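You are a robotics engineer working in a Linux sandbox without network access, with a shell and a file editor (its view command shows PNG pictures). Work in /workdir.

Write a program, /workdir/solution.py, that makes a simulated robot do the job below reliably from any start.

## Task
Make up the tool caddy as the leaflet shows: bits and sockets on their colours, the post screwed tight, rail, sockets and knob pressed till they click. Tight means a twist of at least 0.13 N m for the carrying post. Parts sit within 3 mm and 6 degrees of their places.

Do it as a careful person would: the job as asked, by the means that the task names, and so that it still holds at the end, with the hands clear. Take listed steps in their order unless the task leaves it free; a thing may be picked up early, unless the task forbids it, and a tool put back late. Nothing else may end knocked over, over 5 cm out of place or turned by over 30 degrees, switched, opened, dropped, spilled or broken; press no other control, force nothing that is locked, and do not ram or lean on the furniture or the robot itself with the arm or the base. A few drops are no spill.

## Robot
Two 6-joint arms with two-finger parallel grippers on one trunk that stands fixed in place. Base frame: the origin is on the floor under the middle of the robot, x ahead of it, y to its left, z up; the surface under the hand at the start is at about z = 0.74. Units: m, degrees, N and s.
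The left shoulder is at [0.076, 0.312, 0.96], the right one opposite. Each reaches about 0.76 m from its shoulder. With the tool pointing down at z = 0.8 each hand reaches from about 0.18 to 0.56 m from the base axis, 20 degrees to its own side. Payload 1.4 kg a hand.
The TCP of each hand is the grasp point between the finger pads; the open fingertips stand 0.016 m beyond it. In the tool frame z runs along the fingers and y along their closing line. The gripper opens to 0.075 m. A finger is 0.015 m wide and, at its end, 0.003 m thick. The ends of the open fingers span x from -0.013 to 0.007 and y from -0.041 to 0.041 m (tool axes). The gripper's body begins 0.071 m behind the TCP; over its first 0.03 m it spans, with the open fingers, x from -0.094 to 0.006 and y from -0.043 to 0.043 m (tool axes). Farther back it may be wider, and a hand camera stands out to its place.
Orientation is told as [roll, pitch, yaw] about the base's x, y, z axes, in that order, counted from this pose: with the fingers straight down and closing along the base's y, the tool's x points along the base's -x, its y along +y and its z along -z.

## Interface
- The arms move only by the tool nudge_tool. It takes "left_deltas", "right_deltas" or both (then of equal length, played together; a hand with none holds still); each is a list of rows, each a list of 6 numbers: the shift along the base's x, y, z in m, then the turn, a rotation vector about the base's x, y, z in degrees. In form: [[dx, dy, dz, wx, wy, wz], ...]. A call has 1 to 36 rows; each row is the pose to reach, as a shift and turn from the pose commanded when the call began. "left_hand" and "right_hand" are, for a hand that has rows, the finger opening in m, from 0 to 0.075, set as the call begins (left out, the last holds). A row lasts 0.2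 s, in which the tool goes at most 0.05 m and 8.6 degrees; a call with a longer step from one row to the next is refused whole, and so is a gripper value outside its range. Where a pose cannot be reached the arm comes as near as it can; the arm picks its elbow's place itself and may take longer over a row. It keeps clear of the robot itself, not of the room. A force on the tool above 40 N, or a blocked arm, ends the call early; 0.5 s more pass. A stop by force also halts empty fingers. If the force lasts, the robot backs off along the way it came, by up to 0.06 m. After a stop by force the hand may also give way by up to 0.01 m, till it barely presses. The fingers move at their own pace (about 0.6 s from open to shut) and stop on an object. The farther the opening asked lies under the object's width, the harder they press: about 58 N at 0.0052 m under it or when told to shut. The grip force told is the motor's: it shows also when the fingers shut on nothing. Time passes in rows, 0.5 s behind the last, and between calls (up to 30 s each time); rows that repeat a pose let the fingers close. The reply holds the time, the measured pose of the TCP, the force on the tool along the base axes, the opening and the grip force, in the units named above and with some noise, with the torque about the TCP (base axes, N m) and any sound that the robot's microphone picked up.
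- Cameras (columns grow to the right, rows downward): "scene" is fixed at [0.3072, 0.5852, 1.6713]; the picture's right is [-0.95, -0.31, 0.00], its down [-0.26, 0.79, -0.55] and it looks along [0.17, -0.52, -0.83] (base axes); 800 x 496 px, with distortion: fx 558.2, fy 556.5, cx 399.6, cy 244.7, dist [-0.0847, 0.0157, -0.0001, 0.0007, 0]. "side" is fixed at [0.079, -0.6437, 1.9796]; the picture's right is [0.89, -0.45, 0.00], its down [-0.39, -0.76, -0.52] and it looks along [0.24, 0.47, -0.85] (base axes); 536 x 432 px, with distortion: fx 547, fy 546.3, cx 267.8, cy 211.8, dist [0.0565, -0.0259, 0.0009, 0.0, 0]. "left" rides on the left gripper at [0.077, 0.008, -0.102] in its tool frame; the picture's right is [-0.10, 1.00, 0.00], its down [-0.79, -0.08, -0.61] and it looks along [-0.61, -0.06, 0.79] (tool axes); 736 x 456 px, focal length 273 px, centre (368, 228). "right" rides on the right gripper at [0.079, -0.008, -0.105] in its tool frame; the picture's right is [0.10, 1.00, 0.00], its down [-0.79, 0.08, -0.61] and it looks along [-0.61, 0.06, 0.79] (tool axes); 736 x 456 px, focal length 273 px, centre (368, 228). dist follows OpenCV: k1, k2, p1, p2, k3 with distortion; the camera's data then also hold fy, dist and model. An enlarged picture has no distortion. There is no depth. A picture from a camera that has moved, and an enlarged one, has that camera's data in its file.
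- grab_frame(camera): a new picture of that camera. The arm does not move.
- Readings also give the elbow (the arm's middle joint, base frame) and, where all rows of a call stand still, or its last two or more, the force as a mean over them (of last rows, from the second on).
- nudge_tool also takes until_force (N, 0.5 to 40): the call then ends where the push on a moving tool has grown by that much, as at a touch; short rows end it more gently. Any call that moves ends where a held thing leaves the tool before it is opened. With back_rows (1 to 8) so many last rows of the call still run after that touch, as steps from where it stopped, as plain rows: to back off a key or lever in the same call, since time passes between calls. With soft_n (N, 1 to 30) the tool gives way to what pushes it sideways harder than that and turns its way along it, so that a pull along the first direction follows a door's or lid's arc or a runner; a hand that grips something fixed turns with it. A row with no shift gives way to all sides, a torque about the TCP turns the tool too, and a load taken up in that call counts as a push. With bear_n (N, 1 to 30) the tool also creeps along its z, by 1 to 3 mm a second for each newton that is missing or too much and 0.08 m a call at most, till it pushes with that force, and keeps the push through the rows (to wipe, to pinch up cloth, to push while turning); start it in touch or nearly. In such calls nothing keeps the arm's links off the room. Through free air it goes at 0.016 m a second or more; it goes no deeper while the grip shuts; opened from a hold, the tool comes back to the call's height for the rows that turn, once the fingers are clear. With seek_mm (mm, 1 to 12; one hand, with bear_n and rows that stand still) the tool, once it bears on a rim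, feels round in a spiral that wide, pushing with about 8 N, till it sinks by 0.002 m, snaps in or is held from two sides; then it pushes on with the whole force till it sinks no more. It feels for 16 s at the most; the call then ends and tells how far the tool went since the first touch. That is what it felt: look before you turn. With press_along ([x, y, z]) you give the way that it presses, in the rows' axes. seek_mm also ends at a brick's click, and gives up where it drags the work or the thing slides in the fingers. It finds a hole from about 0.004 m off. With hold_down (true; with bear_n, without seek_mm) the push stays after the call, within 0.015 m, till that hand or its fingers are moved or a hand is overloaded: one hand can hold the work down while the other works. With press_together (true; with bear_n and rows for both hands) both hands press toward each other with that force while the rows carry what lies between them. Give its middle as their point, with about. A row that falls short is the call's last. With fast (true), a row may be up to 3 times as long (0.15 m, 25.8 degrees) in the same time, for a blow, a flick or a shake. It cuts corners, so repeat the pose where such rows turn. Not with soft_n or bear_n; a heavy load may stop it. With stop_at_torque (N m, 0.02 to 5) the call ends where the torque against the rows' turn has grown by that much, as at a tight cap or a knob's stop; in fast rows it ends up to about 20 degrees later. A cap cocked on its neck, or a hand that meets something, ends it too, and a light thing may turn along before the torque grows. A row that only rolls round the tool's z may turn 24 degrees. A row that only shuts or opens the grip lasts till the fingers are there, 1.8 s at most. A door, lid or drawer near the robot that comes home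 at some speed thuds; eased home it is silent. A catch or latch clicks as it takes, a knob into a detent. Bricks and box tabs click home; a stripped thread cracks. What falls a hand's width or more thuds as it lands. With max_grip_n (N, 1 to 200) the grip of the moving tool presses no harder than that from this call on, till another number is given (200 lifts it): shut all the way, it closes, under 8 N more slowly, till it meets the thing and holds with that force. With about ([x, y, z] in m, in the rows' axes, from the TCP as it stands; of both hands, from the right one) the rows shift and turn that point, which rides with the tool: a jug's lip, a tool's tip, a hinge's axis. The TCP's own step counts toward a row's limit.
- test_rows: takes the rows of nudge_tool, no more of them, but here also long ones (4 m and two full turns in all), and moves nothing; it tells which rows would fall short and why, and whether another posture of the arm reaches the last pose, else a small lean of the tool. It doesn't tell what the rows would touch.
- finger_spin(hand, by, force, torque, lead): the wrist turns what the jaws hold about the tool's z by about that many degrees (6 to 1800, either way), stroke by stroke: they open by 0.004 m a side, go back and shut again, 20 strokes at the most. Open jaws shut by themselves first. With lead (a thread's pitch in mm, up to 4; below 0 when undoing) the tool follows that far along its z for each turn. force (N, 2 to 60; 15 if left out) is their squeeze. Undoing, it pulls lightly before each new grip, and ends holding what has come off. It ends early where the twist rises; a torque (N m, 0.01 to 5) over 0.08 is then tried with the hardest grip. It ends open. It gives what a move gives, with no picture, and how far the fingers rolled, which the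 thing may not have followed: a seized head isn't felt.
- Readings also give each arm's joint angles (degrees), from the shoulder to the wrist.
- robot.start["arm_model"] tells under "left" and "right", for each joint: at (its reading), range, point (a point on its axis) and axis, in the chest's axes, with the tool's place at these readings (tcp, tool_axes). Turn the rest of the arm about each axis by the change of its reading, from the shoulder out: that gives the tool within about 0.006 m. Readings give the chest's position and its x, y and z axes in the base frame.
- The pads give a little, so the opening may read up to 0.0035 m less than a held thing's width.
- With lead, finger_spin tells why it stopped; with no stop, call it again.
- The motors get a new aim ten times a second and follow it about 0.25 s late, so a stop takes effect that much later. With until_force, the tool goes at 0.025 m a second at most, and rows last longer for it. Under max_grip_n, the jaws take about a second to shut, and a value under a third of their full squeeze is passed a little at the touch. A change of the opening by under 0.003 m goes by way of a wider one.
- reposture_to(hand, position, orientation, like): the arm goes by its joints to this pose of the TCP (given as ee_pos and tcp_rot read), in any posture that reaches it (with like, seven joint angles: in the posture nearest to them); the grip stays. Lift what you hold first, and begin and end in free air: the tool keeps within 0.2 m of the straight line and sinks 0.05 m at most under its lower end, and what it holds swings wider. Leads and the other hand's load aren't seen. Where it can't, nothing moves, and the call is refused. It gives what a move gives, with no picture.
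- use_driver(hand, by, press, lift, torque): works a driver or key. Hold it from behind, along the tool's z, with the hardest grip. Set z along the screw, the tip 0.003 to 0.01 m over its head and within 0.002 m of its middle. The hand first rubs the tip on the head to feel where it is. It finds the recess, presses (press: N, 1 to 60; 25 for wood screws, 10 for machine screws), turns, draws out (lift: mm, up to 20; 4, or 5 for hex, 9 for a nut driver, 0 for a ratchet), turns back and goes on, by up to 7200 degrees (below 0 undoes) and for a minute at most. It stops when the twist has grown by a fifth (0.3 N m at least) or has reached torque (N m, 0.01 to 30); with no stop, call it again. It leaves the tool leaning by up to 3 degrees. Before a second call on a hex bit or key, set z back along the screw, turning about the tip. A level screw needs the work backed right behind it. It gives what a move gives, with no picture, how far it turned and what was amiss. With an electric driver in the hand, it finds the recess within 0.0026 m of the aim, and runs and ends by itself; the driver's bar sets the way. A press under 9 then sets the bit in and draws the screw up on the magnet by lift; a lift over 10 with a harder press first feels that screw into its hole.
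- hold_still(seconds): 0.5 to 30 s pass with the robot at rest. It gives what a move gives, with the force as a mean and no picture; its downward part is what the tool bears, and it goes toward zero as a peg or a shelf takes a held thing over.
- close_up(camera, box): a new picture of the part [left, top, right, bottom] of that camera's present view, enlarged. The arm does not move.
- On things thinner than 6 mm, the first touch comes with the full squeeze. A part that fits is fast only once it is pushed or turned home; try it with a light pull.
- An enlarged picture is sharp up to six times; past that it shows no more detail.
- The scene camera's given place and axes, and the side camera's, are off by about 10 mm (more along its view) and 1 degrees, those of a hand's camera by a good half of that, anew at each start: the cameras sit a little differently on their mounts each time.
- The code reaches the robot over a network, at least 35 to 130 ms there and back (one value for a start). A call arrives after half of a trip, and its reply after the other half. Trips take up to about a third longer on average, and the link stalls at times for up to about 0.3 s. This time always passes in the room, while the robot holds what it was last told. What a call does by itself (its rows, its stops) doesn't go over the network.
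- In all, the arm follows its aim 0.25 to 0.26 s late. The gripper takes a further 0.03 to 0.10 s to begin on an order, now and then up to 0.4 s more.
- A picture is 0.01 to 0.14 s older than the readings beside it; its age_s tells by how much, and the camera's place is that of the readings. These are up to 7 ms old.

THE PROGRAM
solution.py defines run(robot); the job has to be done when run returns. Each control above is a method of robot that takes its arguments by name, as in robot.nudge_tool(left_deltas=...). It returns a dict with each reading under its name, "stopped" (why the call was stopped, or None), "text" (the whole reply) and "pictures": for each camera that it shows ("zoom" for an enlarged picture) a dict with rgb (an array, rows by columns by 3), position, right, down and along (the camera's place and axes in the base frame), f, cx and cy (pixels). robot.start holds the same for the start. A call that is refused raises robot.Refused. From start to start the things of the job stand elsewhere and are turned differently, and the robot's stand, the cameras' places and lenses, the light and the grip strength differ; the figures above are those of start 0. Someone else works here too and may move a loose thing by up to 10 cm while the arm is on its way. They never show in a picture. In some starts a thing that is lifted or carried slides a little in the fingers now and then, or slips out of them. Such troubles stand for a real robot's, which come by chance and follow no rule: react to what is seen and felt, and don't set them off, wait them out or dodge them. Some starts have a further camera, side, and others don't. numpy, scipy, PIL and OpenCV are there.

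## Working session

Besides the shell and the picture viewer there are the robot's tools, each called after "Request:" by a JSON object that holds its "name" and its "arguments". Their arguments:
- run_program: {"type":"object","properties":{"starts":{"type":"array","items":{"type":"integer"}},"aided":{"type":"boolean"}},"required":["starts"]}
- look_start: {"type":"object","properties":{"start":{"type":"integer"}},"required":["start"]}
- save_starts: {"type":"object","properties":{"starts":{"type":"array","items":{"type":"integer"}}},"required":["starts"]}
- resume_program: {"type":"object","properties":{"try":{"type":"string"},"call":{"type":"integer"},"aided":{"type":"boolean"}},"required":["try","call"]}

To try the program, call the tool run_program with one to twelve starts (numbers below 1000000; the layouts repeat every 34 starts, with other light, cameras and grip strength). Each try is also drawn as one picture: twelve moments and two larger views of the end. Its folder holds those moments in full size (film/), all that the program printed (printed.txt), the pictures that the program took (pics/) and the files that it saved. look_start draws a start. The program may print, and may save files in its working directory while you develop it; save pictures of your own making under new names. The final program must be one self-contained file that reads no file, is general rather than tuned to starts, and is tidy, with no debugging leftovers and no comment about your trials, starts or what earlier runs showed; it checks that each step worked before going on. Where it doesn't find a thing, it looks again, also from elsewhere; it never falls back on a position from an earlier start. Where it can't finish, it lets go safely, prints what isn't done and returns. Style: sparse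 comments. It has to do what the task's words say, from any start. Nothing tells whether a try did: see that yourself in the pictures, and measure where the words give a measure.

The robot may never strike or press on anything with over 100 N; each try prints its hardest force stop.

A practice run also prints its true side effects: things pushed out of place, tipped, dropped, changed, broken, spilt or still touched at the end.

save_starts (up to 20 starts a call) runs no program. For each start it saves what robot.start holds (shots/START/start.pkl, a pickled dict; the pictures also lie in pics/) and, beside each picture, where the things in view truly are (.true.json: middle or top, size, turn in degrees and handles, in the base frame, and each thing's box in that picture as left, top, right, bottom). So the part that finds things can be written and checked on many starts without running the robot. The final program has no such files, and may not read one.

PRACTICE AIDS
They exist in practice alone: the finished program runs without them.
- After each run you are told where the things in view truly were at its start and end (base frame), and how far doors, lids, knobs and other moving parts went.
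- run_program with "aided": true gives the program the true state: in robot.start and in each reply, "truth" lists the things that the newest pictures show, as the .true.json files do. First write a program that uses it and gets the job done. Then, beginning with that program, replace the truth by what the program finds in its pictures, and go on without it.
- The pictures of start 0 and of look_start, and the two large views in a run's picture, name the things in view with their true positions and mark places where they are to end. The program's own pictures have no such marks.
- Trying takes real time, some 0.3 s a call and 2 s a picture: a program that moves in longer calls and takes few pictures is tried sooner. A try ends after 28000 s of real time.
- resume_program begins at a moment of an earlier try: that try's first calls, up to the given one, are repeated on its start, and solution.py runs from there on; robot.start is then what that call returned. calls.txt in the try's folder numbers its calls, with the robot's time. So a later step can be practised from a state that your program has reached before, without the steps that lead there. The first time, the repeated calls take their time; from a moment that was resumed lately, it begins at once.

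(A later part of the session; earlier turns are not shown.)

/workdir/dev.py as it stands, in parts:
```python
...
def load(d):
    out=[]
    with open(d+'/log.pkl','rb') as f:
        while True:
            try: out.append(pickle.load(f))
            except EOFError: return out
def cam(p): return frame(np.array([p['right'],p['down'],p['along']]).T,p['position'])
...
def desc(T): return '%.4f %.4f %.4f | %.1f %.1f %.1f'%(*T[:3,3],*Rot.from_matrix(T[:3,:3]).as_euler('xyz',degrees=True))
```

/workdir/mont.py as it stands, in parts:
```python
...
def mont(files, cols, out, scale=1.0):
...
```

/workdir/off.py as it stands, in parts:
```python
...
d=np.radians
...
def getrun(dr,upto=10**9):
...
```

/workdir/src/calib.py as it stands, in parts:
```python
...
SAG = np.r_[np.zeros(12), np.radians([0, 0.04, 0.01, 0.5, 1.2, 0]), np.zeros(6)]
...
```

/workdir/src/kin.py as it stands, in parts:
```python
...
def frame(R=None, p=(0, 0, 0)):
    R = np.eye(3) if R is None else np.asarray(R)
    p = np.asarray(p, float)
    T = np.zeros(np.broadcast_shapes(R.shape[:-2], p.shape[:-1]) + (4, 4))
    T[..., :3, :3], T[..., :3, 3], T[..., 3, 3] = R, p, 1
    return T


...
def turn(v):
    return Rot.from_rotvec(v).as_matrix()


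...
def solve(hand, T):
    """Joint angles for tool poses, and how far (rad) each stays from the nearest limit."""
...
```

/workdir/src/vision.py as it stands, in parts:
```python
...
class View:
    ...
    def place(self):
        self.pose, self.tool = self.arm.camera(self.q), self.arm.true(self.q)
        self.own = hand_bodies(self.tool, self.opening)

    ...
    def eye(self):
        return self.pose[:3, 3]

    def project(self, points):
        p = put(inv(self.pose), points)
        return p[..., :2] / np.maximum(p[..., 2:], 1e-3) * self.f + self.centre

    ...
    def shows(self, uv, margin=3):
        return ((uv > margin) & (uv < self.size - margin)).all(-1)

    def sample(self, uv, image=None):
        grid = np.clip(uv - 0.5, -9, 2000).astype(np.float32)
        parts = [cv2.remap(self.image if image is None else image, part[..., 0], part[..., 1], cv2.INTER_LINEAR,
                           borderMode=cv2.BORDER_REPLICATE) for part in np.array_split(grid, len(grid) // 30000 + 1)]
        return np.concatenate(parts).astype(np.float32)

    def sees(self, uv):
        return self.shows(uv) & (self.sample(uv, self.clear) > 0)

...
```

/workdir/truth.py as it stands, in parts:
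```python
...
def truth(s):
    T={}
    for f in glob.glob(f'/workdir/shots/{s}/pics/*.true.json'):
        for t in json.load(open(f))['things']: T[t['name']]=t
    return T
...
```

```bash
cd /workdir && cat dev.py off.py t1.py solution.py
```

```text
import sys, pickle, time, numpy as np, cv2
sys.path.insert(0,'/workdir/src')
from kin import *
np.set_printoptions(precision=4,suppress=True,linewidth=170)
class Rec:
    """wraps the robot; logs every call to log.pkl"""
    def __init__(s,robot):
        s._r=robot; s.start=robot.start; s.Refused=robot.Refused; s.n=0; s._f=open('log.pkl','wb'); s._put('start',{},robot.start)
    def _put(s,name,kw,r):
        d={k:v for k,v in r.items() if k!='pictures'}
        d['pictures']={c:{k:v for k,v in p.items() if k!='rgb'} for c,p in r.get('pictures',{}).items()}
        pickle.dump((s.n,name,kw,d),s._f); s._f.flush()
    def __getattr__(s,name):
        def call(**kw):
            r=getattr(s._r,name)(**kw); s.n+=1; s._put(name,kw,r); return r
        return call
def load(d):
    out=[]
    with open(d+'/log.pkl','rb') as f:
        while True:
            try: out.append(pickle.load(f))
            except EOFError: return out
def cam(p): return frame(np.array([p['right'],p['down'],p['along']]).T,p['position'])
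def last(k=1):
    import glob; return sorted(glob.glob('/workdir/runs/*'))[-k]
import json, glob
def pic(path):
    p=json.load(open(path[:-4]+'.json')); p['rgb']=cv2.imread(path)[:,:,::-1].copy(); return p
def proj(p,C,P):
    Q=put(inv(C),P); return Q[...,:2]/Q[...,2:]*p['f']+[p['cx'],p['cy']]
def ortho(p,C,T,x0,x1,y0,y1,res,z=0,grid=None):
    xs=np.arange(x0,x1,res); ys=np.arange(y1,y0,-res); X,Y=np.meshgrid(xs,ys)
    uv=proj(p,C,put(T,np.stack([X,Y,X*0+z],-1))).astype(np.float32)
    im=cv2.remap(p['rgb'],uv[...,0]-.5,uv[...,1]-.5,cv2.INTER_CUBIC)[:,:,::-1].copy()
    if grid: im=gridded(im,x0,x1,y0,y1,res,grid)
    return im
def gridded(im,x0,x1,y0,y1,res,grid):
    o=im.copy()
    for x in np.arange(np.ceil(x0/grid)*grid,x1,grid):
        c=int(round((x-x0)/res)); cv2.line(o,(c,0),(c,im.shape[0]),(255,255,255),1); cv2.putText(im,'%d'%round(x*1000),(c+2,12),0,0.4,(0,255,255),1)
    for y in np.arange(np.ceil(y0/grid)*grid,y1,grid):
        c=int(round((y1-y)/res)); cv2.line(o,(0,c),(im.shape[1],c),(255,255,255),1); cv2.putText(im,'%d'%round(y*1000),(2,c-2),0,0.4,(0,255,255),1)
    return cv2.addWeighted(im,0.82,o,0.18,0)

def loadp(d):
    """log entries with the picture's path attached"""
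    L=load(d); fs=[f for f in sorted(glob.glob(d+'/pics/*.png')) if '/000_' not in f]; fs.sort(key=lambda f:int(f.split('/')[-1].split('_')[0])); k=0
    for n,name,kw,r in L[1:]:
        if name in('close_up','grab_frame'): r['path']=fs[k]; k+=1
    return L
def plane_view(p,O,ex,ey,x0,x1,y0,y1,res,grid=0.01):
    ex=np.array(ex,float);ey=np.array(ey,float)
    return ortho(p,p['C'],frame(np.array([ex,ey,np.cross(ex,ey)]).T,O),x0,x1,y0,y1,res,0,grid)
def side_view(p,O,x0,x1,y0,y1,res,grid=0.01):
    d=p['C'][:3,3]-O; ex=np.array([-d[1],d[0],0])/np.hypot(d[0],d[1]); return plane_view(p,O,ex,[0,0,1],x0,x1,y0,y1,res,grid)
def tri(obs):
    A=0;b=0
    for p,u,v in obs:
        d=p['C'][:3,:3]@[(u-p['cx'])/p['f'],(v-p['cy'])/p['f'],1]; d/=np.linalg.norm(d); M=np.eye(3)-np.outer(d,d); A=A+M; b=b+M@p['C'][:3,3]
    X=np.linalg.solve(A,b); return X,[ (proj(p,p['C'],X)-[u,v]).round(1) for p,u,v in obs]
def overlay(view,shape,pose,others=(),im=None,col=(0,255,0)):
    import vision
    im=view.rgb[:,:,::-1].copy() if im is None else im
    for u,v in vision.outline(view,shape,pose,others,500)[1]: cv2.circle(im,(int((u-.5)*8),int((v-.5)*8)),4,col,-1,cv2.LINE_AA,3)
    return im
def crop(view,im,shape,pose,size=(480,300),pad=1.25):
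    uv=view.project(put(pose,shape.corners())); lo=np.maximum(uv.min(0),0);hi=np.minimum(uv.max(0),view.size); c=(lo+hi)/2; s=max(((hi-lo)/size).max()*pad,.3)
    return cv2.warpAffine(im,np.array([[1/s,0,size[0]/2-c[0]/s],[0,1/s,size[1]/2-c[1]/s]]),size,flags=cv2.INTER_CUBIC)
def desc(T): return '%.4f %.4f %.4f | %.1f %.1f %.1f'%(*T[:3,3],*Rot.from_matrix(T[:3,:3]).as_euler('xyz',degrees=True))
from dev import *
from vision import *
from parts import *
from arm import *
from calib import *
from truth import truth
import time
d=np.radians
class Fake: pass
def getrun(dr,upto=10**9):
    L=loadp(dr); r=Fake(); r.start=L[0][3]; A={h:Arm(r,h) for h in ARM_Y}; V=[]
    for a in A.values(): a.errors=SAG.copy()
    for n,name,kw,rep in L[1:]:
        if n>upto: break
        if 'path' in rep and kw['camera'] in A:
            a=A[kw['camera']]; p=pic(rep['path']); p.update(list(rep['pictures'].values())[0]); v=View(p,a); v.rgb=v.image; v.n=n; V.append(v)
        elif 'left_opening' in rep:
            for a in A.values(): a.note(rep)
    return A,V
def tpose(t,dy=0): return flat(*t['centre'][:2],t['foot_top_z'][0],d(t['yaw']+dy))
from off import *
BASE=Shape(base_solids())
def first(v):
    H=[frame(rot(2,d(np.arange(0,360,3))),v.ground(uv,TABLE+DOTS[2]+dz))@frame(None,-DOTS-(BIT_X[COLOURS[c]]*MM,0,0)) for c in (2,3) for uv in v.spots(c)[:5] for dz in (-.024,-.012,0,.012,.024)]
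    if not H: return None,0
    H=np.concatenate(H); sc=colour_score([v],BASE,H); return H[sc.argmax()],sc.max()
def sight(v,T,spread):
    f=fit([v],BASE,T,spread,pivot=DOTS); f.pose=inv(v.pose)@f.pose; return f
out={}
for s in (1,2,3,13,18,30):
    A,V=getrun(f'runs/010_start{s}'); t0=time.time(); F=[first(v) for v in V]; B=max(F,key=lambda f:f[1])[0]; B=flat(*B[:2,3],TABLE,yaw_of(B)); t1=time.time()
    S=[(v,sight(v,T,[3,3,8,3.5,3.5,1.5])) for v,(T,sc) in zip(V,F) if sc>.4]
    print(s,' '.join('%.2f'%f[1] for f in F)); 
    for k in range(3):
        S=[(v,f) for v,f in S if f.support>.7 and f.count>120]
        B=calibrate(A.values(),S,B)
        for v in V: v.place()
        if k<2: S=[(v,sight(v,B,np.array([2,2,2,.5,.5,.5])/(k+1))) for v in V]
    print('   %.1f %.1f'%(t1-t0,time.time()-t1),desc(inv(tpose(truth(s)['caddy base']))@B),' '.join('%.2f'%f.support for v,f in S))
    for h,a in A.items():
        e=a.errors; r=np.array([small(inv(B@frame(None,DOTS))@v.pose@f.pose@frame(None,DOTS)) for v,f in S if v.arm is a])
        print('  ',h[0],np.degrees(e[:6]).round(1),(e[6:9]*1e3).round(),np.degrees(e[9:12]).round(1),np.degrees(e[13:17]).round(2),(e[18:21]*1e3).round(),np.degrees(e[21:]).round(1),'rms',(r[:,:3].std(0)*1e3).round(1),np.degrees(r[:,3:].std(0)).round(2),'tilt',np.degrees(r[:,3:5].mean(0)).round(2))
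    out[s]=({h:a.errors for h,a in A.items()},B)
pickle.dump(out,open('cal10.pkl','wb'))
import sys; sys.path.insert(0,'/workdir')
from dev import *
from arm import *
d=np.radians
def post(a,az,r,z,lean):
    s=1 if a.hand=='left' else -1; az=d(az)*s
    return frame(aim(az,d(lean)),(.06+r*np.cos(az),.3*s+r*np.sin(az),z))
def views(a,B,rng,n=7):
    N=30000
    T=frame(aim(rng.uniform(-3.1,3.1,N),rng.uniform(-.4,.7,N),rng.uniform(-.4,.4,N)),np.c_[B[:2,3]+rng.uniform(-.25,.25,(N,2)),rng.uniform(.895,.96,N)])
    q,room=solve(a.hand,T); ok=(room>.1)&(T[:,0,3]<.62)&(T[:,0,3]>.22); q,T=q[ok],T[ok]
    C=T@a.mount; P=put(inv(C),put(B,[[-.08,-.087,.016],[.08,-.087,.016],[-.106,0,.016],[.106,0,.016]])); uv=P[...,:2]/P[...,2:]*273+[368,228]
    ok=(P[...,2]>.05).all(1)&(uv[...,1]>30).all(1)&(uv[...,1]<175+.3*abs(uv[...,0]-368)).all(1)&(abs(uv[...,0]-368)<300).all(1)&(np.linalg.norm(P,axis=2).mean(1)<.36)&(C[:,2,3]>.95)
    q,uv=q[ok][:300],uv[ok][:300]; C=a.camera(q)
    J=np.stack([(lambda D:np.c_[D[:,:3,3]/.0007,turn_of(D[:,:3,:3])/d(.12)])(inv(C)@a.camera(q,e))/1e-6 for e in np.eye(24)*1e-6],-1)
    pr=np.r_[d([1,1,1,2.5,2.5,2.5]),.005,.005,.012,d([.5]*3),d([.01,.05,.05,.5,1,.01]),.005,.005,.005,d([.6]*3)]
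    Jb=np.stack([(lambda D:np.c_[D[:,:3,3]/.0007,turn_of(D[:,:3,:3])/d(.12)])(inv(C)@twist(e)@C)/1e-6 for e in np.eye(6)[[0,1,5]]*1e-6],-1)
    J=np.concatenate([J*pr,Jb],-1); I=np.swapaxes(J,1,2)@J; S=np.eye(27); ch=[]
    for _ in range(n):
        k=np.linalg.slogdet(S+I)[1].argmax(); S=S+I[k]; ch.append(k)
    ch.sort(key=lambda k:q[k,5]-q[k,0]); print(len(q))
    return q[ch],uv[ch]
def run(robot):
    R=Rec(robot); rng=np.random.default_rng(0)
    A={h:Arm(R,h) for h in ARM_Y}
    b=[t for t in robot.start['truth'] if t['name']=='caddy base'][0]; B=flat(*b['centre'][:2],.74,d(b['yaw']))
    for a in A.values(): a.follow([a.joints(post(a,35,.25,.96,0))],2,0)
    for a in A.values():
        for az,r,z,lean in [(30,.25,.96,0),(-12,.25,.96,0),(-52,.3,.96,0),(-45,.44,.96,18),(-12,.42,.96,20),(22,.42,.96,20)]:
            a.follow([a.joints(post(a,az,r,z,lean))],2); R.close_up(camera=a.hand,box=[138,0,598,285])
        for q,uv in zip(*views(a,B,rng)):
            a.follow([q],2); lo,hi=uv.min(0)-45,uv.max(0)+45
            R.close_up(camera=a.hand,box=[int(max(lo[0],0)),int(max(lo[1],0)),int(min(hi[0],736)),int(min(hi[1],456))])
        a.follow([a.joints(post(a,35,.25,.96,0))],2)
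```

View /workdir/start0/pics/000_scene.png

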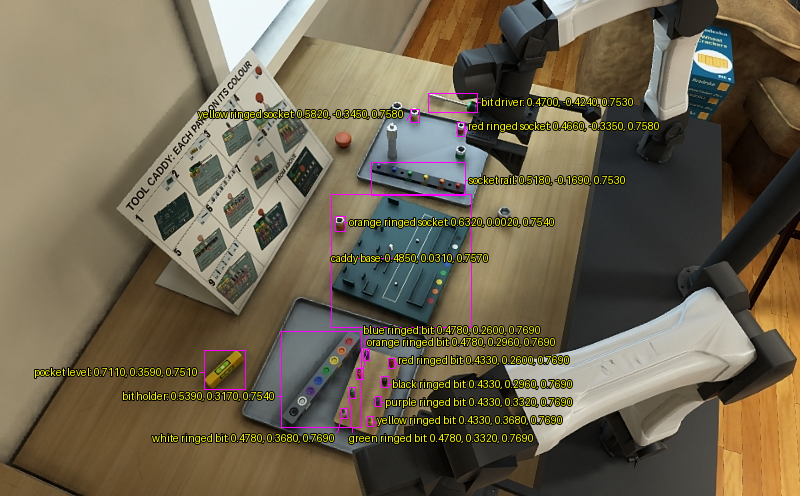

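```bash
cd /workdir && ls runs runs/010_start1 runs/010_start1/pics | head -90 && cat mont.py truth.py && python3 -c "
from truth import *
for k,v in truth(1).items(): print(k,{a:b for a,b in v.items() if a not in ('name','box')})
"
```

```text
runs:
001_start0
004_start1
005_start34
006_start0
007_start0
008_start0
009_start0
009_start36
010_start1
010_start13
010_start18
010_start2
010_start3
010_start30

runs/010_start1:
calls.txt
film
film.png
log.pkl
pics
printed.txt
solution.py

runs/010_start1/pics:
000_left.json
000_left.png
000_right.json
000_right.png
000_scene.json
000_scene.png
000_side.json
000_side.png
004_zoom.json
004_zoom.png
007_zoom.json
007_zoom.png
009_zoom.json
009_zoom.png
011_zoom.json
011_zoom.png
013_zoom.json
013_zoom.png
016_zoom.json
016_zoom.png
018_zoom.json
018_zoom.png
021_zoom.json
021_zoom.png
023_zoom.json
023_zoom.png
025_zoom.json
025_zoom.png
028_zoom.json
028_zoom.png
030_zoom.json
030_zoom.png
032_zoom.json
032_zoom.png
036_zoom.json
036_zoom.png
038_zoom.json
038_zoom.png
040_zoom.json
040_zoom.png
043_zoom.json
043_zoom.png
045_zoom.json
045_zoom.png
047_zoom.json
047_zoom.png
050_zoom.json
050_zoom.png
052_zoom.json
052_zoom.png
054_zoom.json
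054_zoom.png
056_zoom.json
056_zoom.png
059_zoom.json
059_zoom.png
061_zoom.json
061_zoom.png
063_zoom.json
063_zoom.png
import cv2, numpy as np, sys
def mont(files, cols, out, scale=1.0):
    ims=[cv2.imread(f) if isinstance(f,str) else f for f in files]
    h=max(i.shape[0] for i in ims); w=max(i.shape[1] for i in ims)
    rows=(len(ims)+cols-1)//cols
    M=np.zeros((rows*h,cols*w,3),np.uint8)
    for k,i in enumerate(ims):
        M[k//cols*h:k//cols*h+i.shape[0],k%cols*w:k%cols*w+i.shape[1]]=i
    if scale!=1: M=cv2.resize(M,None,fx=scale,fy=scale,interpolation=cv2.INTER_AREA)
    cv2.imwrite(out,M)
if __name__=='__main__':
    mont(sys.argv[4:],int(sys.argv[2]),sys.argv[1],float(sys.argv[3]))
import json, glob, pickle
def truth(s):
    T={}
    for f in glob.glob(f'/workdir/shots/{s}/pics/*.true.json'):
        for t in json.load(open(f))['things']: T[t['name']]=t
    return T
def start(s): return pickle.load(open(f'/workdir/shots/{s}/start.pkl','rb'))
caddy base {'centre': [0.474, -0.08, 0.757], 'size': [0.25, 0.196, 0.034], 'yaw': 92.0, 'tilt': 0, 'foot_top_z': [0.74, 0.774]}
bit holder {'centre': [0.706, 0.271, 0.75], 'size': [0.19, 0.024, 0.02], 'yaw': -84.0, 'tilt': 0, 'foot_top_z': [0.74, 0.76]}
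red ringed bit {'centre': [0.433, 0.16, 0.769], 'size': [0.01, 0.01, 0.05], 'yaw': -90.0, 'tilt': 0, 'foot_top_z': [0.744, 0.794]}
orange ringed bit {'centre': [0.478, 0.196, 0.769], 'size': [0.01, 0.01, 0.05], 'yaw': -90.0, 'tilt': 0, 'foot_top_z': [0.744, 0.794]}
yellow ringed bit {'centre': [0.433, 0.268, 0.769], 'size': [0.01, 0.01, 0.05], 'yaw': -90.0, 'tilt': 0, 'foot_top_z': [0.744, 0.794]}
green ringed bit {'centre': [0.478, 0.232, 0.769], 'size': [0.01, 0.01, 0.05], 'yaw': -90.0, 'tilt': 0, 'foot_top_z': [0.744, 0.794]}
blue ringed bit {'centre': [0.478, 0.16, 0.769], 'size': [0.01, 0.01, 0.05], 'yaw': -90.0, 'tilt': 0, 'foot_top_z': [0.744, 0.794]}
purple ringed bit {'centre': [0.433, 0.232, 0.769], 'size': [0.01, 0.01, 0.05], 'yaw': -90.0, 'tilt': 0, 'foot_top_z': [0.744, 0.794]}
white ringed bit {'centre': [0.478, 0.268, 0.769], 'size': [0.01, 0.01, 0.05], 'yaw': -90.0, 'tilt': 0, 'foot_top_z': [0.744, 0.794]}
black ringed bit {'centre': [0.433, 0.196, 0.769], 'size': [0.01, 0.01, 0.05], 'yaw': -90.0, 'tilt': 0, 'foot_top_z': [0.744, 0.794]}
pocket level {'centre': [0.668, -0.013, 0.751], 'size': [0.075, 0.016, 0.022], 'yaw': 162.0, 'tilt': 0, 'foot_top_z': [0.74, 0.762]}
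bit driver {'centre': [0.393, -0.396, 0.757], 'size': [0.035, 0.205, 0.027], 'yaw': 85.0, 'tilt': 0, 'foot_top_z': [0.744, 0.771]}
socket rail {'centre': [0.518, -0.269, 0.753], 'size': [0.21, 0.024, 0.019], 'yaw': 0.0, 'tilt': 0, 'foot_top_z': [0.744, 0.763]}
red ringed socket {'centre': [0.613, -0.114, 0.754], 'size': [0.017, 0.017, 0.028], 'yaw': -127.0, 'tilt': 0, 'foot_top_z': [0.74, 0.768]}
orange ringed socket {'centre': [0.603, -0.076, 0.754], 'size': [0.018, 0.018, 0.028], 'yaw': 82.0, 'tilt': 0, 'foot_top_z': [0.74, 0.768]}
yellow ringed socket {'centre': [0.672, -0.18, 0.754], 'size': [0.019, 0.019, 0.028], 'yaw': -86.0, 'tilt': 0, 'foot_top_z': [0.74, 0.768]}
```

```bash
cd /workdir && cat > t5.py <<'E'
from off import *
from mont import mont
s=int(sys.argv[1])
A,V=getrun(f'runs/010_start{s}')
mont([v.image[:,:,::-1] for v in V[:6]+V[13:19]],4,'v/a.png',0.55)
E
OMP_NUM_THREADS=1 python3 t5.py 18; python3 mont.py v/b.png 3 0.62 shots/{1,2,3,13,18,30}/pics/000_scene.png 2>/dev/null || ls shots/1/pics
```

```text
(no output)
```

View /workdir/v/a.png

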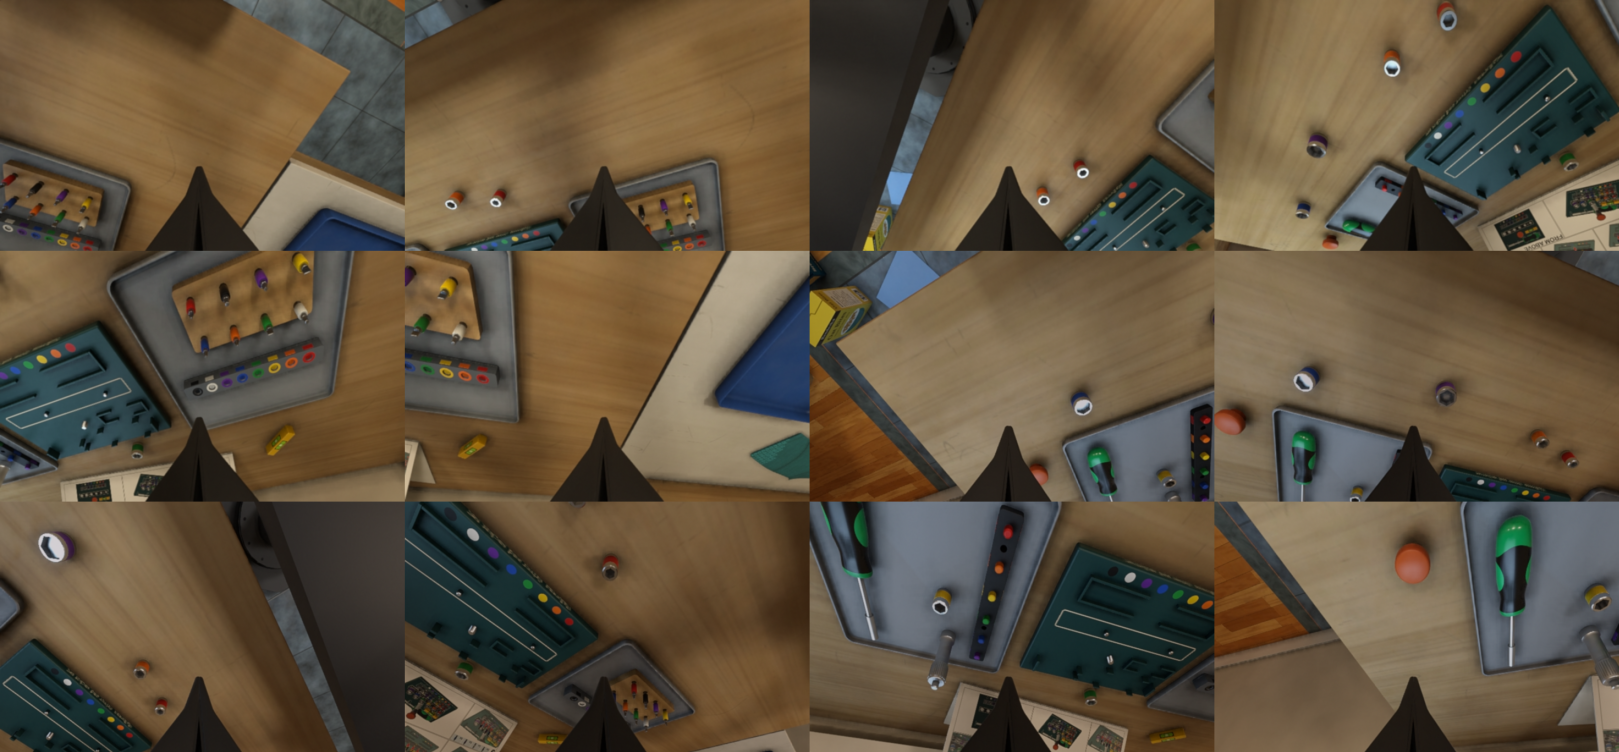

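View /workdir/v/b.png

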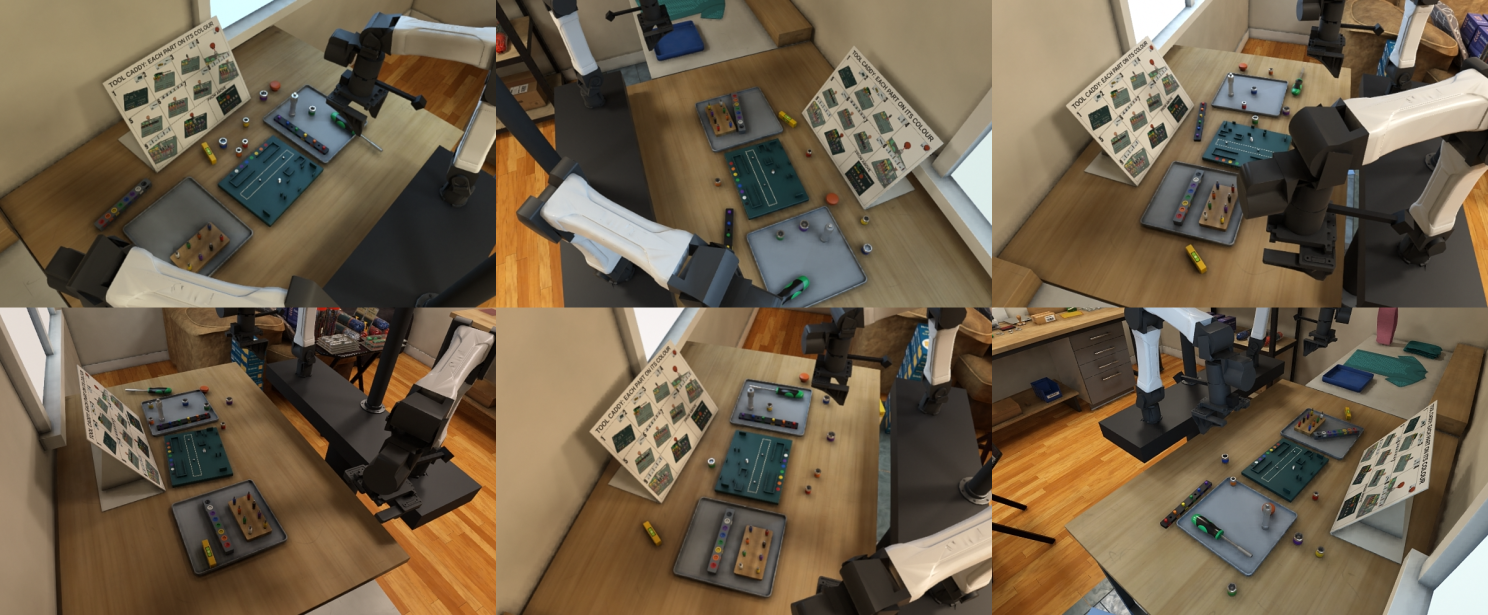

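```bash
cd /workdir && cat >> off.py <<'E'
def getcal(s):
    A,V=getrun(f'runs/010_start{s}'); E,B=pickle.load(open('/workdir/cal10.pkl','rb'))[s]
    for h,a in A.items(): a.errors=E[h]
    for v in V: v.place()
    return A,V,B
def mosa(V,z,x0=.15,x1=1.0,y0=-.75,y1=.7,res=.002):
    X,Y=np.meshgrid(np.arange(x1,x0,-res),np.arange(y1,y0,-res),indexing='ij'); P=np.stack([X,Y,X*0+z],-1); acc=0;W=0
    for v in V:
        uv=v.project(P); dd=np.linalg.norm(P-v.eye,axis=-1); w=v.sees(uv)*((v.eye[2]-z)/dd**2)**6
        acc=acc+w[...,None]*v.sample(uv); W=W+w
    return (acc/(W[...,None]+1e-9)).astype(np.uint8)[:,:,::-1].copy()
E
cat > t5.py <<'E'
from off import *
from mont import mont
ims=[]
for s in (1,2,13,18):
    A,V,B=getcal(s); im=mosa(V,.74)
    for x in np.arange(.2,1,.1): cv2.putText(im,'%.1f-'%x,(2,int((1-x)/.002)+4),0,.4,(0,255,255))
    for y in np.arange(-.7,.7,.1): cv2.putText(im,'|%.1f'%y,(int((.7-y)/.002)-2,12),0,.4,(0,255,255))
    ims.append(im)
mont(ims,2,'v/a.png')
E
OMP_NUM_THREADS=1 python3 t5.py
```

```text
(no output)
```

View /workdir/v/a.png

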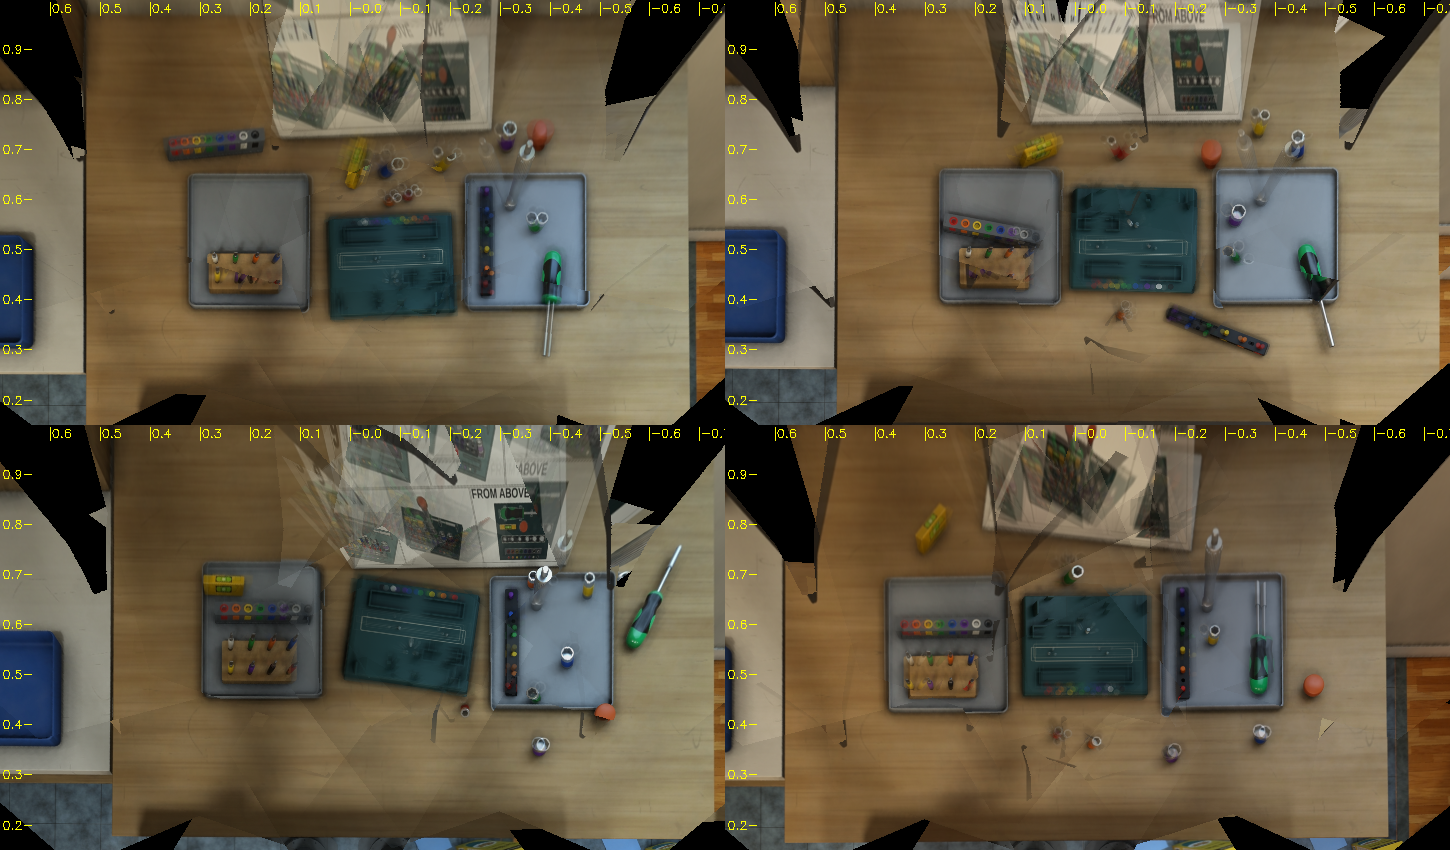

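```bash
cd /workdir && cat > t5.py <<'E'
from off import *
for s,pts,off in ((1,[(153,171),(104,83),(217,16),(250,96)],(0,0)),(18,[(660,501),(587,434),(683,341),(719,399)],(496,307))):
    p=json.load(open(f'shots/{s}/pics/000_scene.json')); uv=(np.array(pts,float)-off)/.62
    K=np.array([[p['f'],0,p['cx']],[0,p['fy'],p['cy']],[0,0,1]])
    ok,r,t=cv2.solvePnP(np.array([[0,.21,0],[.297,.21,0],[.297,-.21,0],[0,-.21,0]]),uv,K,np.array(p['dist']),flags=cv2.SOLVEPNP_IPPE)
    print(desc(cam(p)@frame(turn(r.ravel()),t.ravel())))
# survey coverage
A,V,B=getcal(1); a=A['left']; v=V[0]; a.errors=SAG.copy()
def post(az,r,z,lean,yaw=0):
    az=d(az); return frame(aim(az+d(yaw),d(lean)),(.06+r*np.cos(az),.3+r*np.sin(az),z))
X,Y=np.meshgrid(np.arange(.24,.83,.02),np.arange(-.68,.69,.02),indexing='ij'); P=np.stack([X,Y,X*0+.75],-1)
need=np.minimum(np.hypot(X-.06,Y-.3),np.hypot(X-.06,Y+.3))<.77
C=[]
for az in range(-65,50,10):
  for r in (.28,.34,.4,.46):
    for z in (.98,1.02,1.06):
      for lean in (0,8,16,24,32):
        T=post(az,r,z,lean); q,room=solve('left',T)
        if room<.1 or T[0,3]>.5: continue
        v.q=q; v.place(); uv=v.project(P); dd=np.linalg.norm(P-v.eye,axis=-1)
        C.append(((az,r,z,lean),v.sees(uv)*v.shows(uv,25)*np.clip(.36/dd,0,1)**1.5))
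M=np.array([c[1]+c[1][:,::-1] for c in C]); 
for n in (4,5):
  ch=list(np.random.default_rng(0).choice(len(C),n))
  for it in range(6*n):
    k=it%n; rest=M[ch].sum(0)-M[ch[k]]; sc=(np.log(rest+M+.1)*need).sum((1,2))/need.sum(); ch[k]=sc.argmax()
  print(n,sorted(C[k][0] for k in ch),sc.max(),np.percentile(M[ch].sum(0)[need],[1,5,25,50]))
E
OMP_NUM_THREADS=1 python3 t5.py
```

```text
0.7658 -0.0665 0.7349 | -1.4 -63.9 2.0
0.7914 -0.0642 0.7258 | -24.1 -66.5 7.5
4 [(-55, 0.46, 0.98, 32), (-45, 0.34, 0.98, 32), (-35, 0.28, 0.98, 32), (15, 0.28, 0.98, 24)] 0.6094333859461362 [0.5742 0.652  1.2526 1.8129]
5 [(-55, 0.46, 0.98, 32), (-55, 0.46, 0.98, 32), (-45, 0.34, 0.98, 32), (-35, 0.28, 0.98, 32), (15, 0.28, 0.98, 16)] 0.8194414707019831 [0.8361 0.9157 1.5826 2.2355]
```

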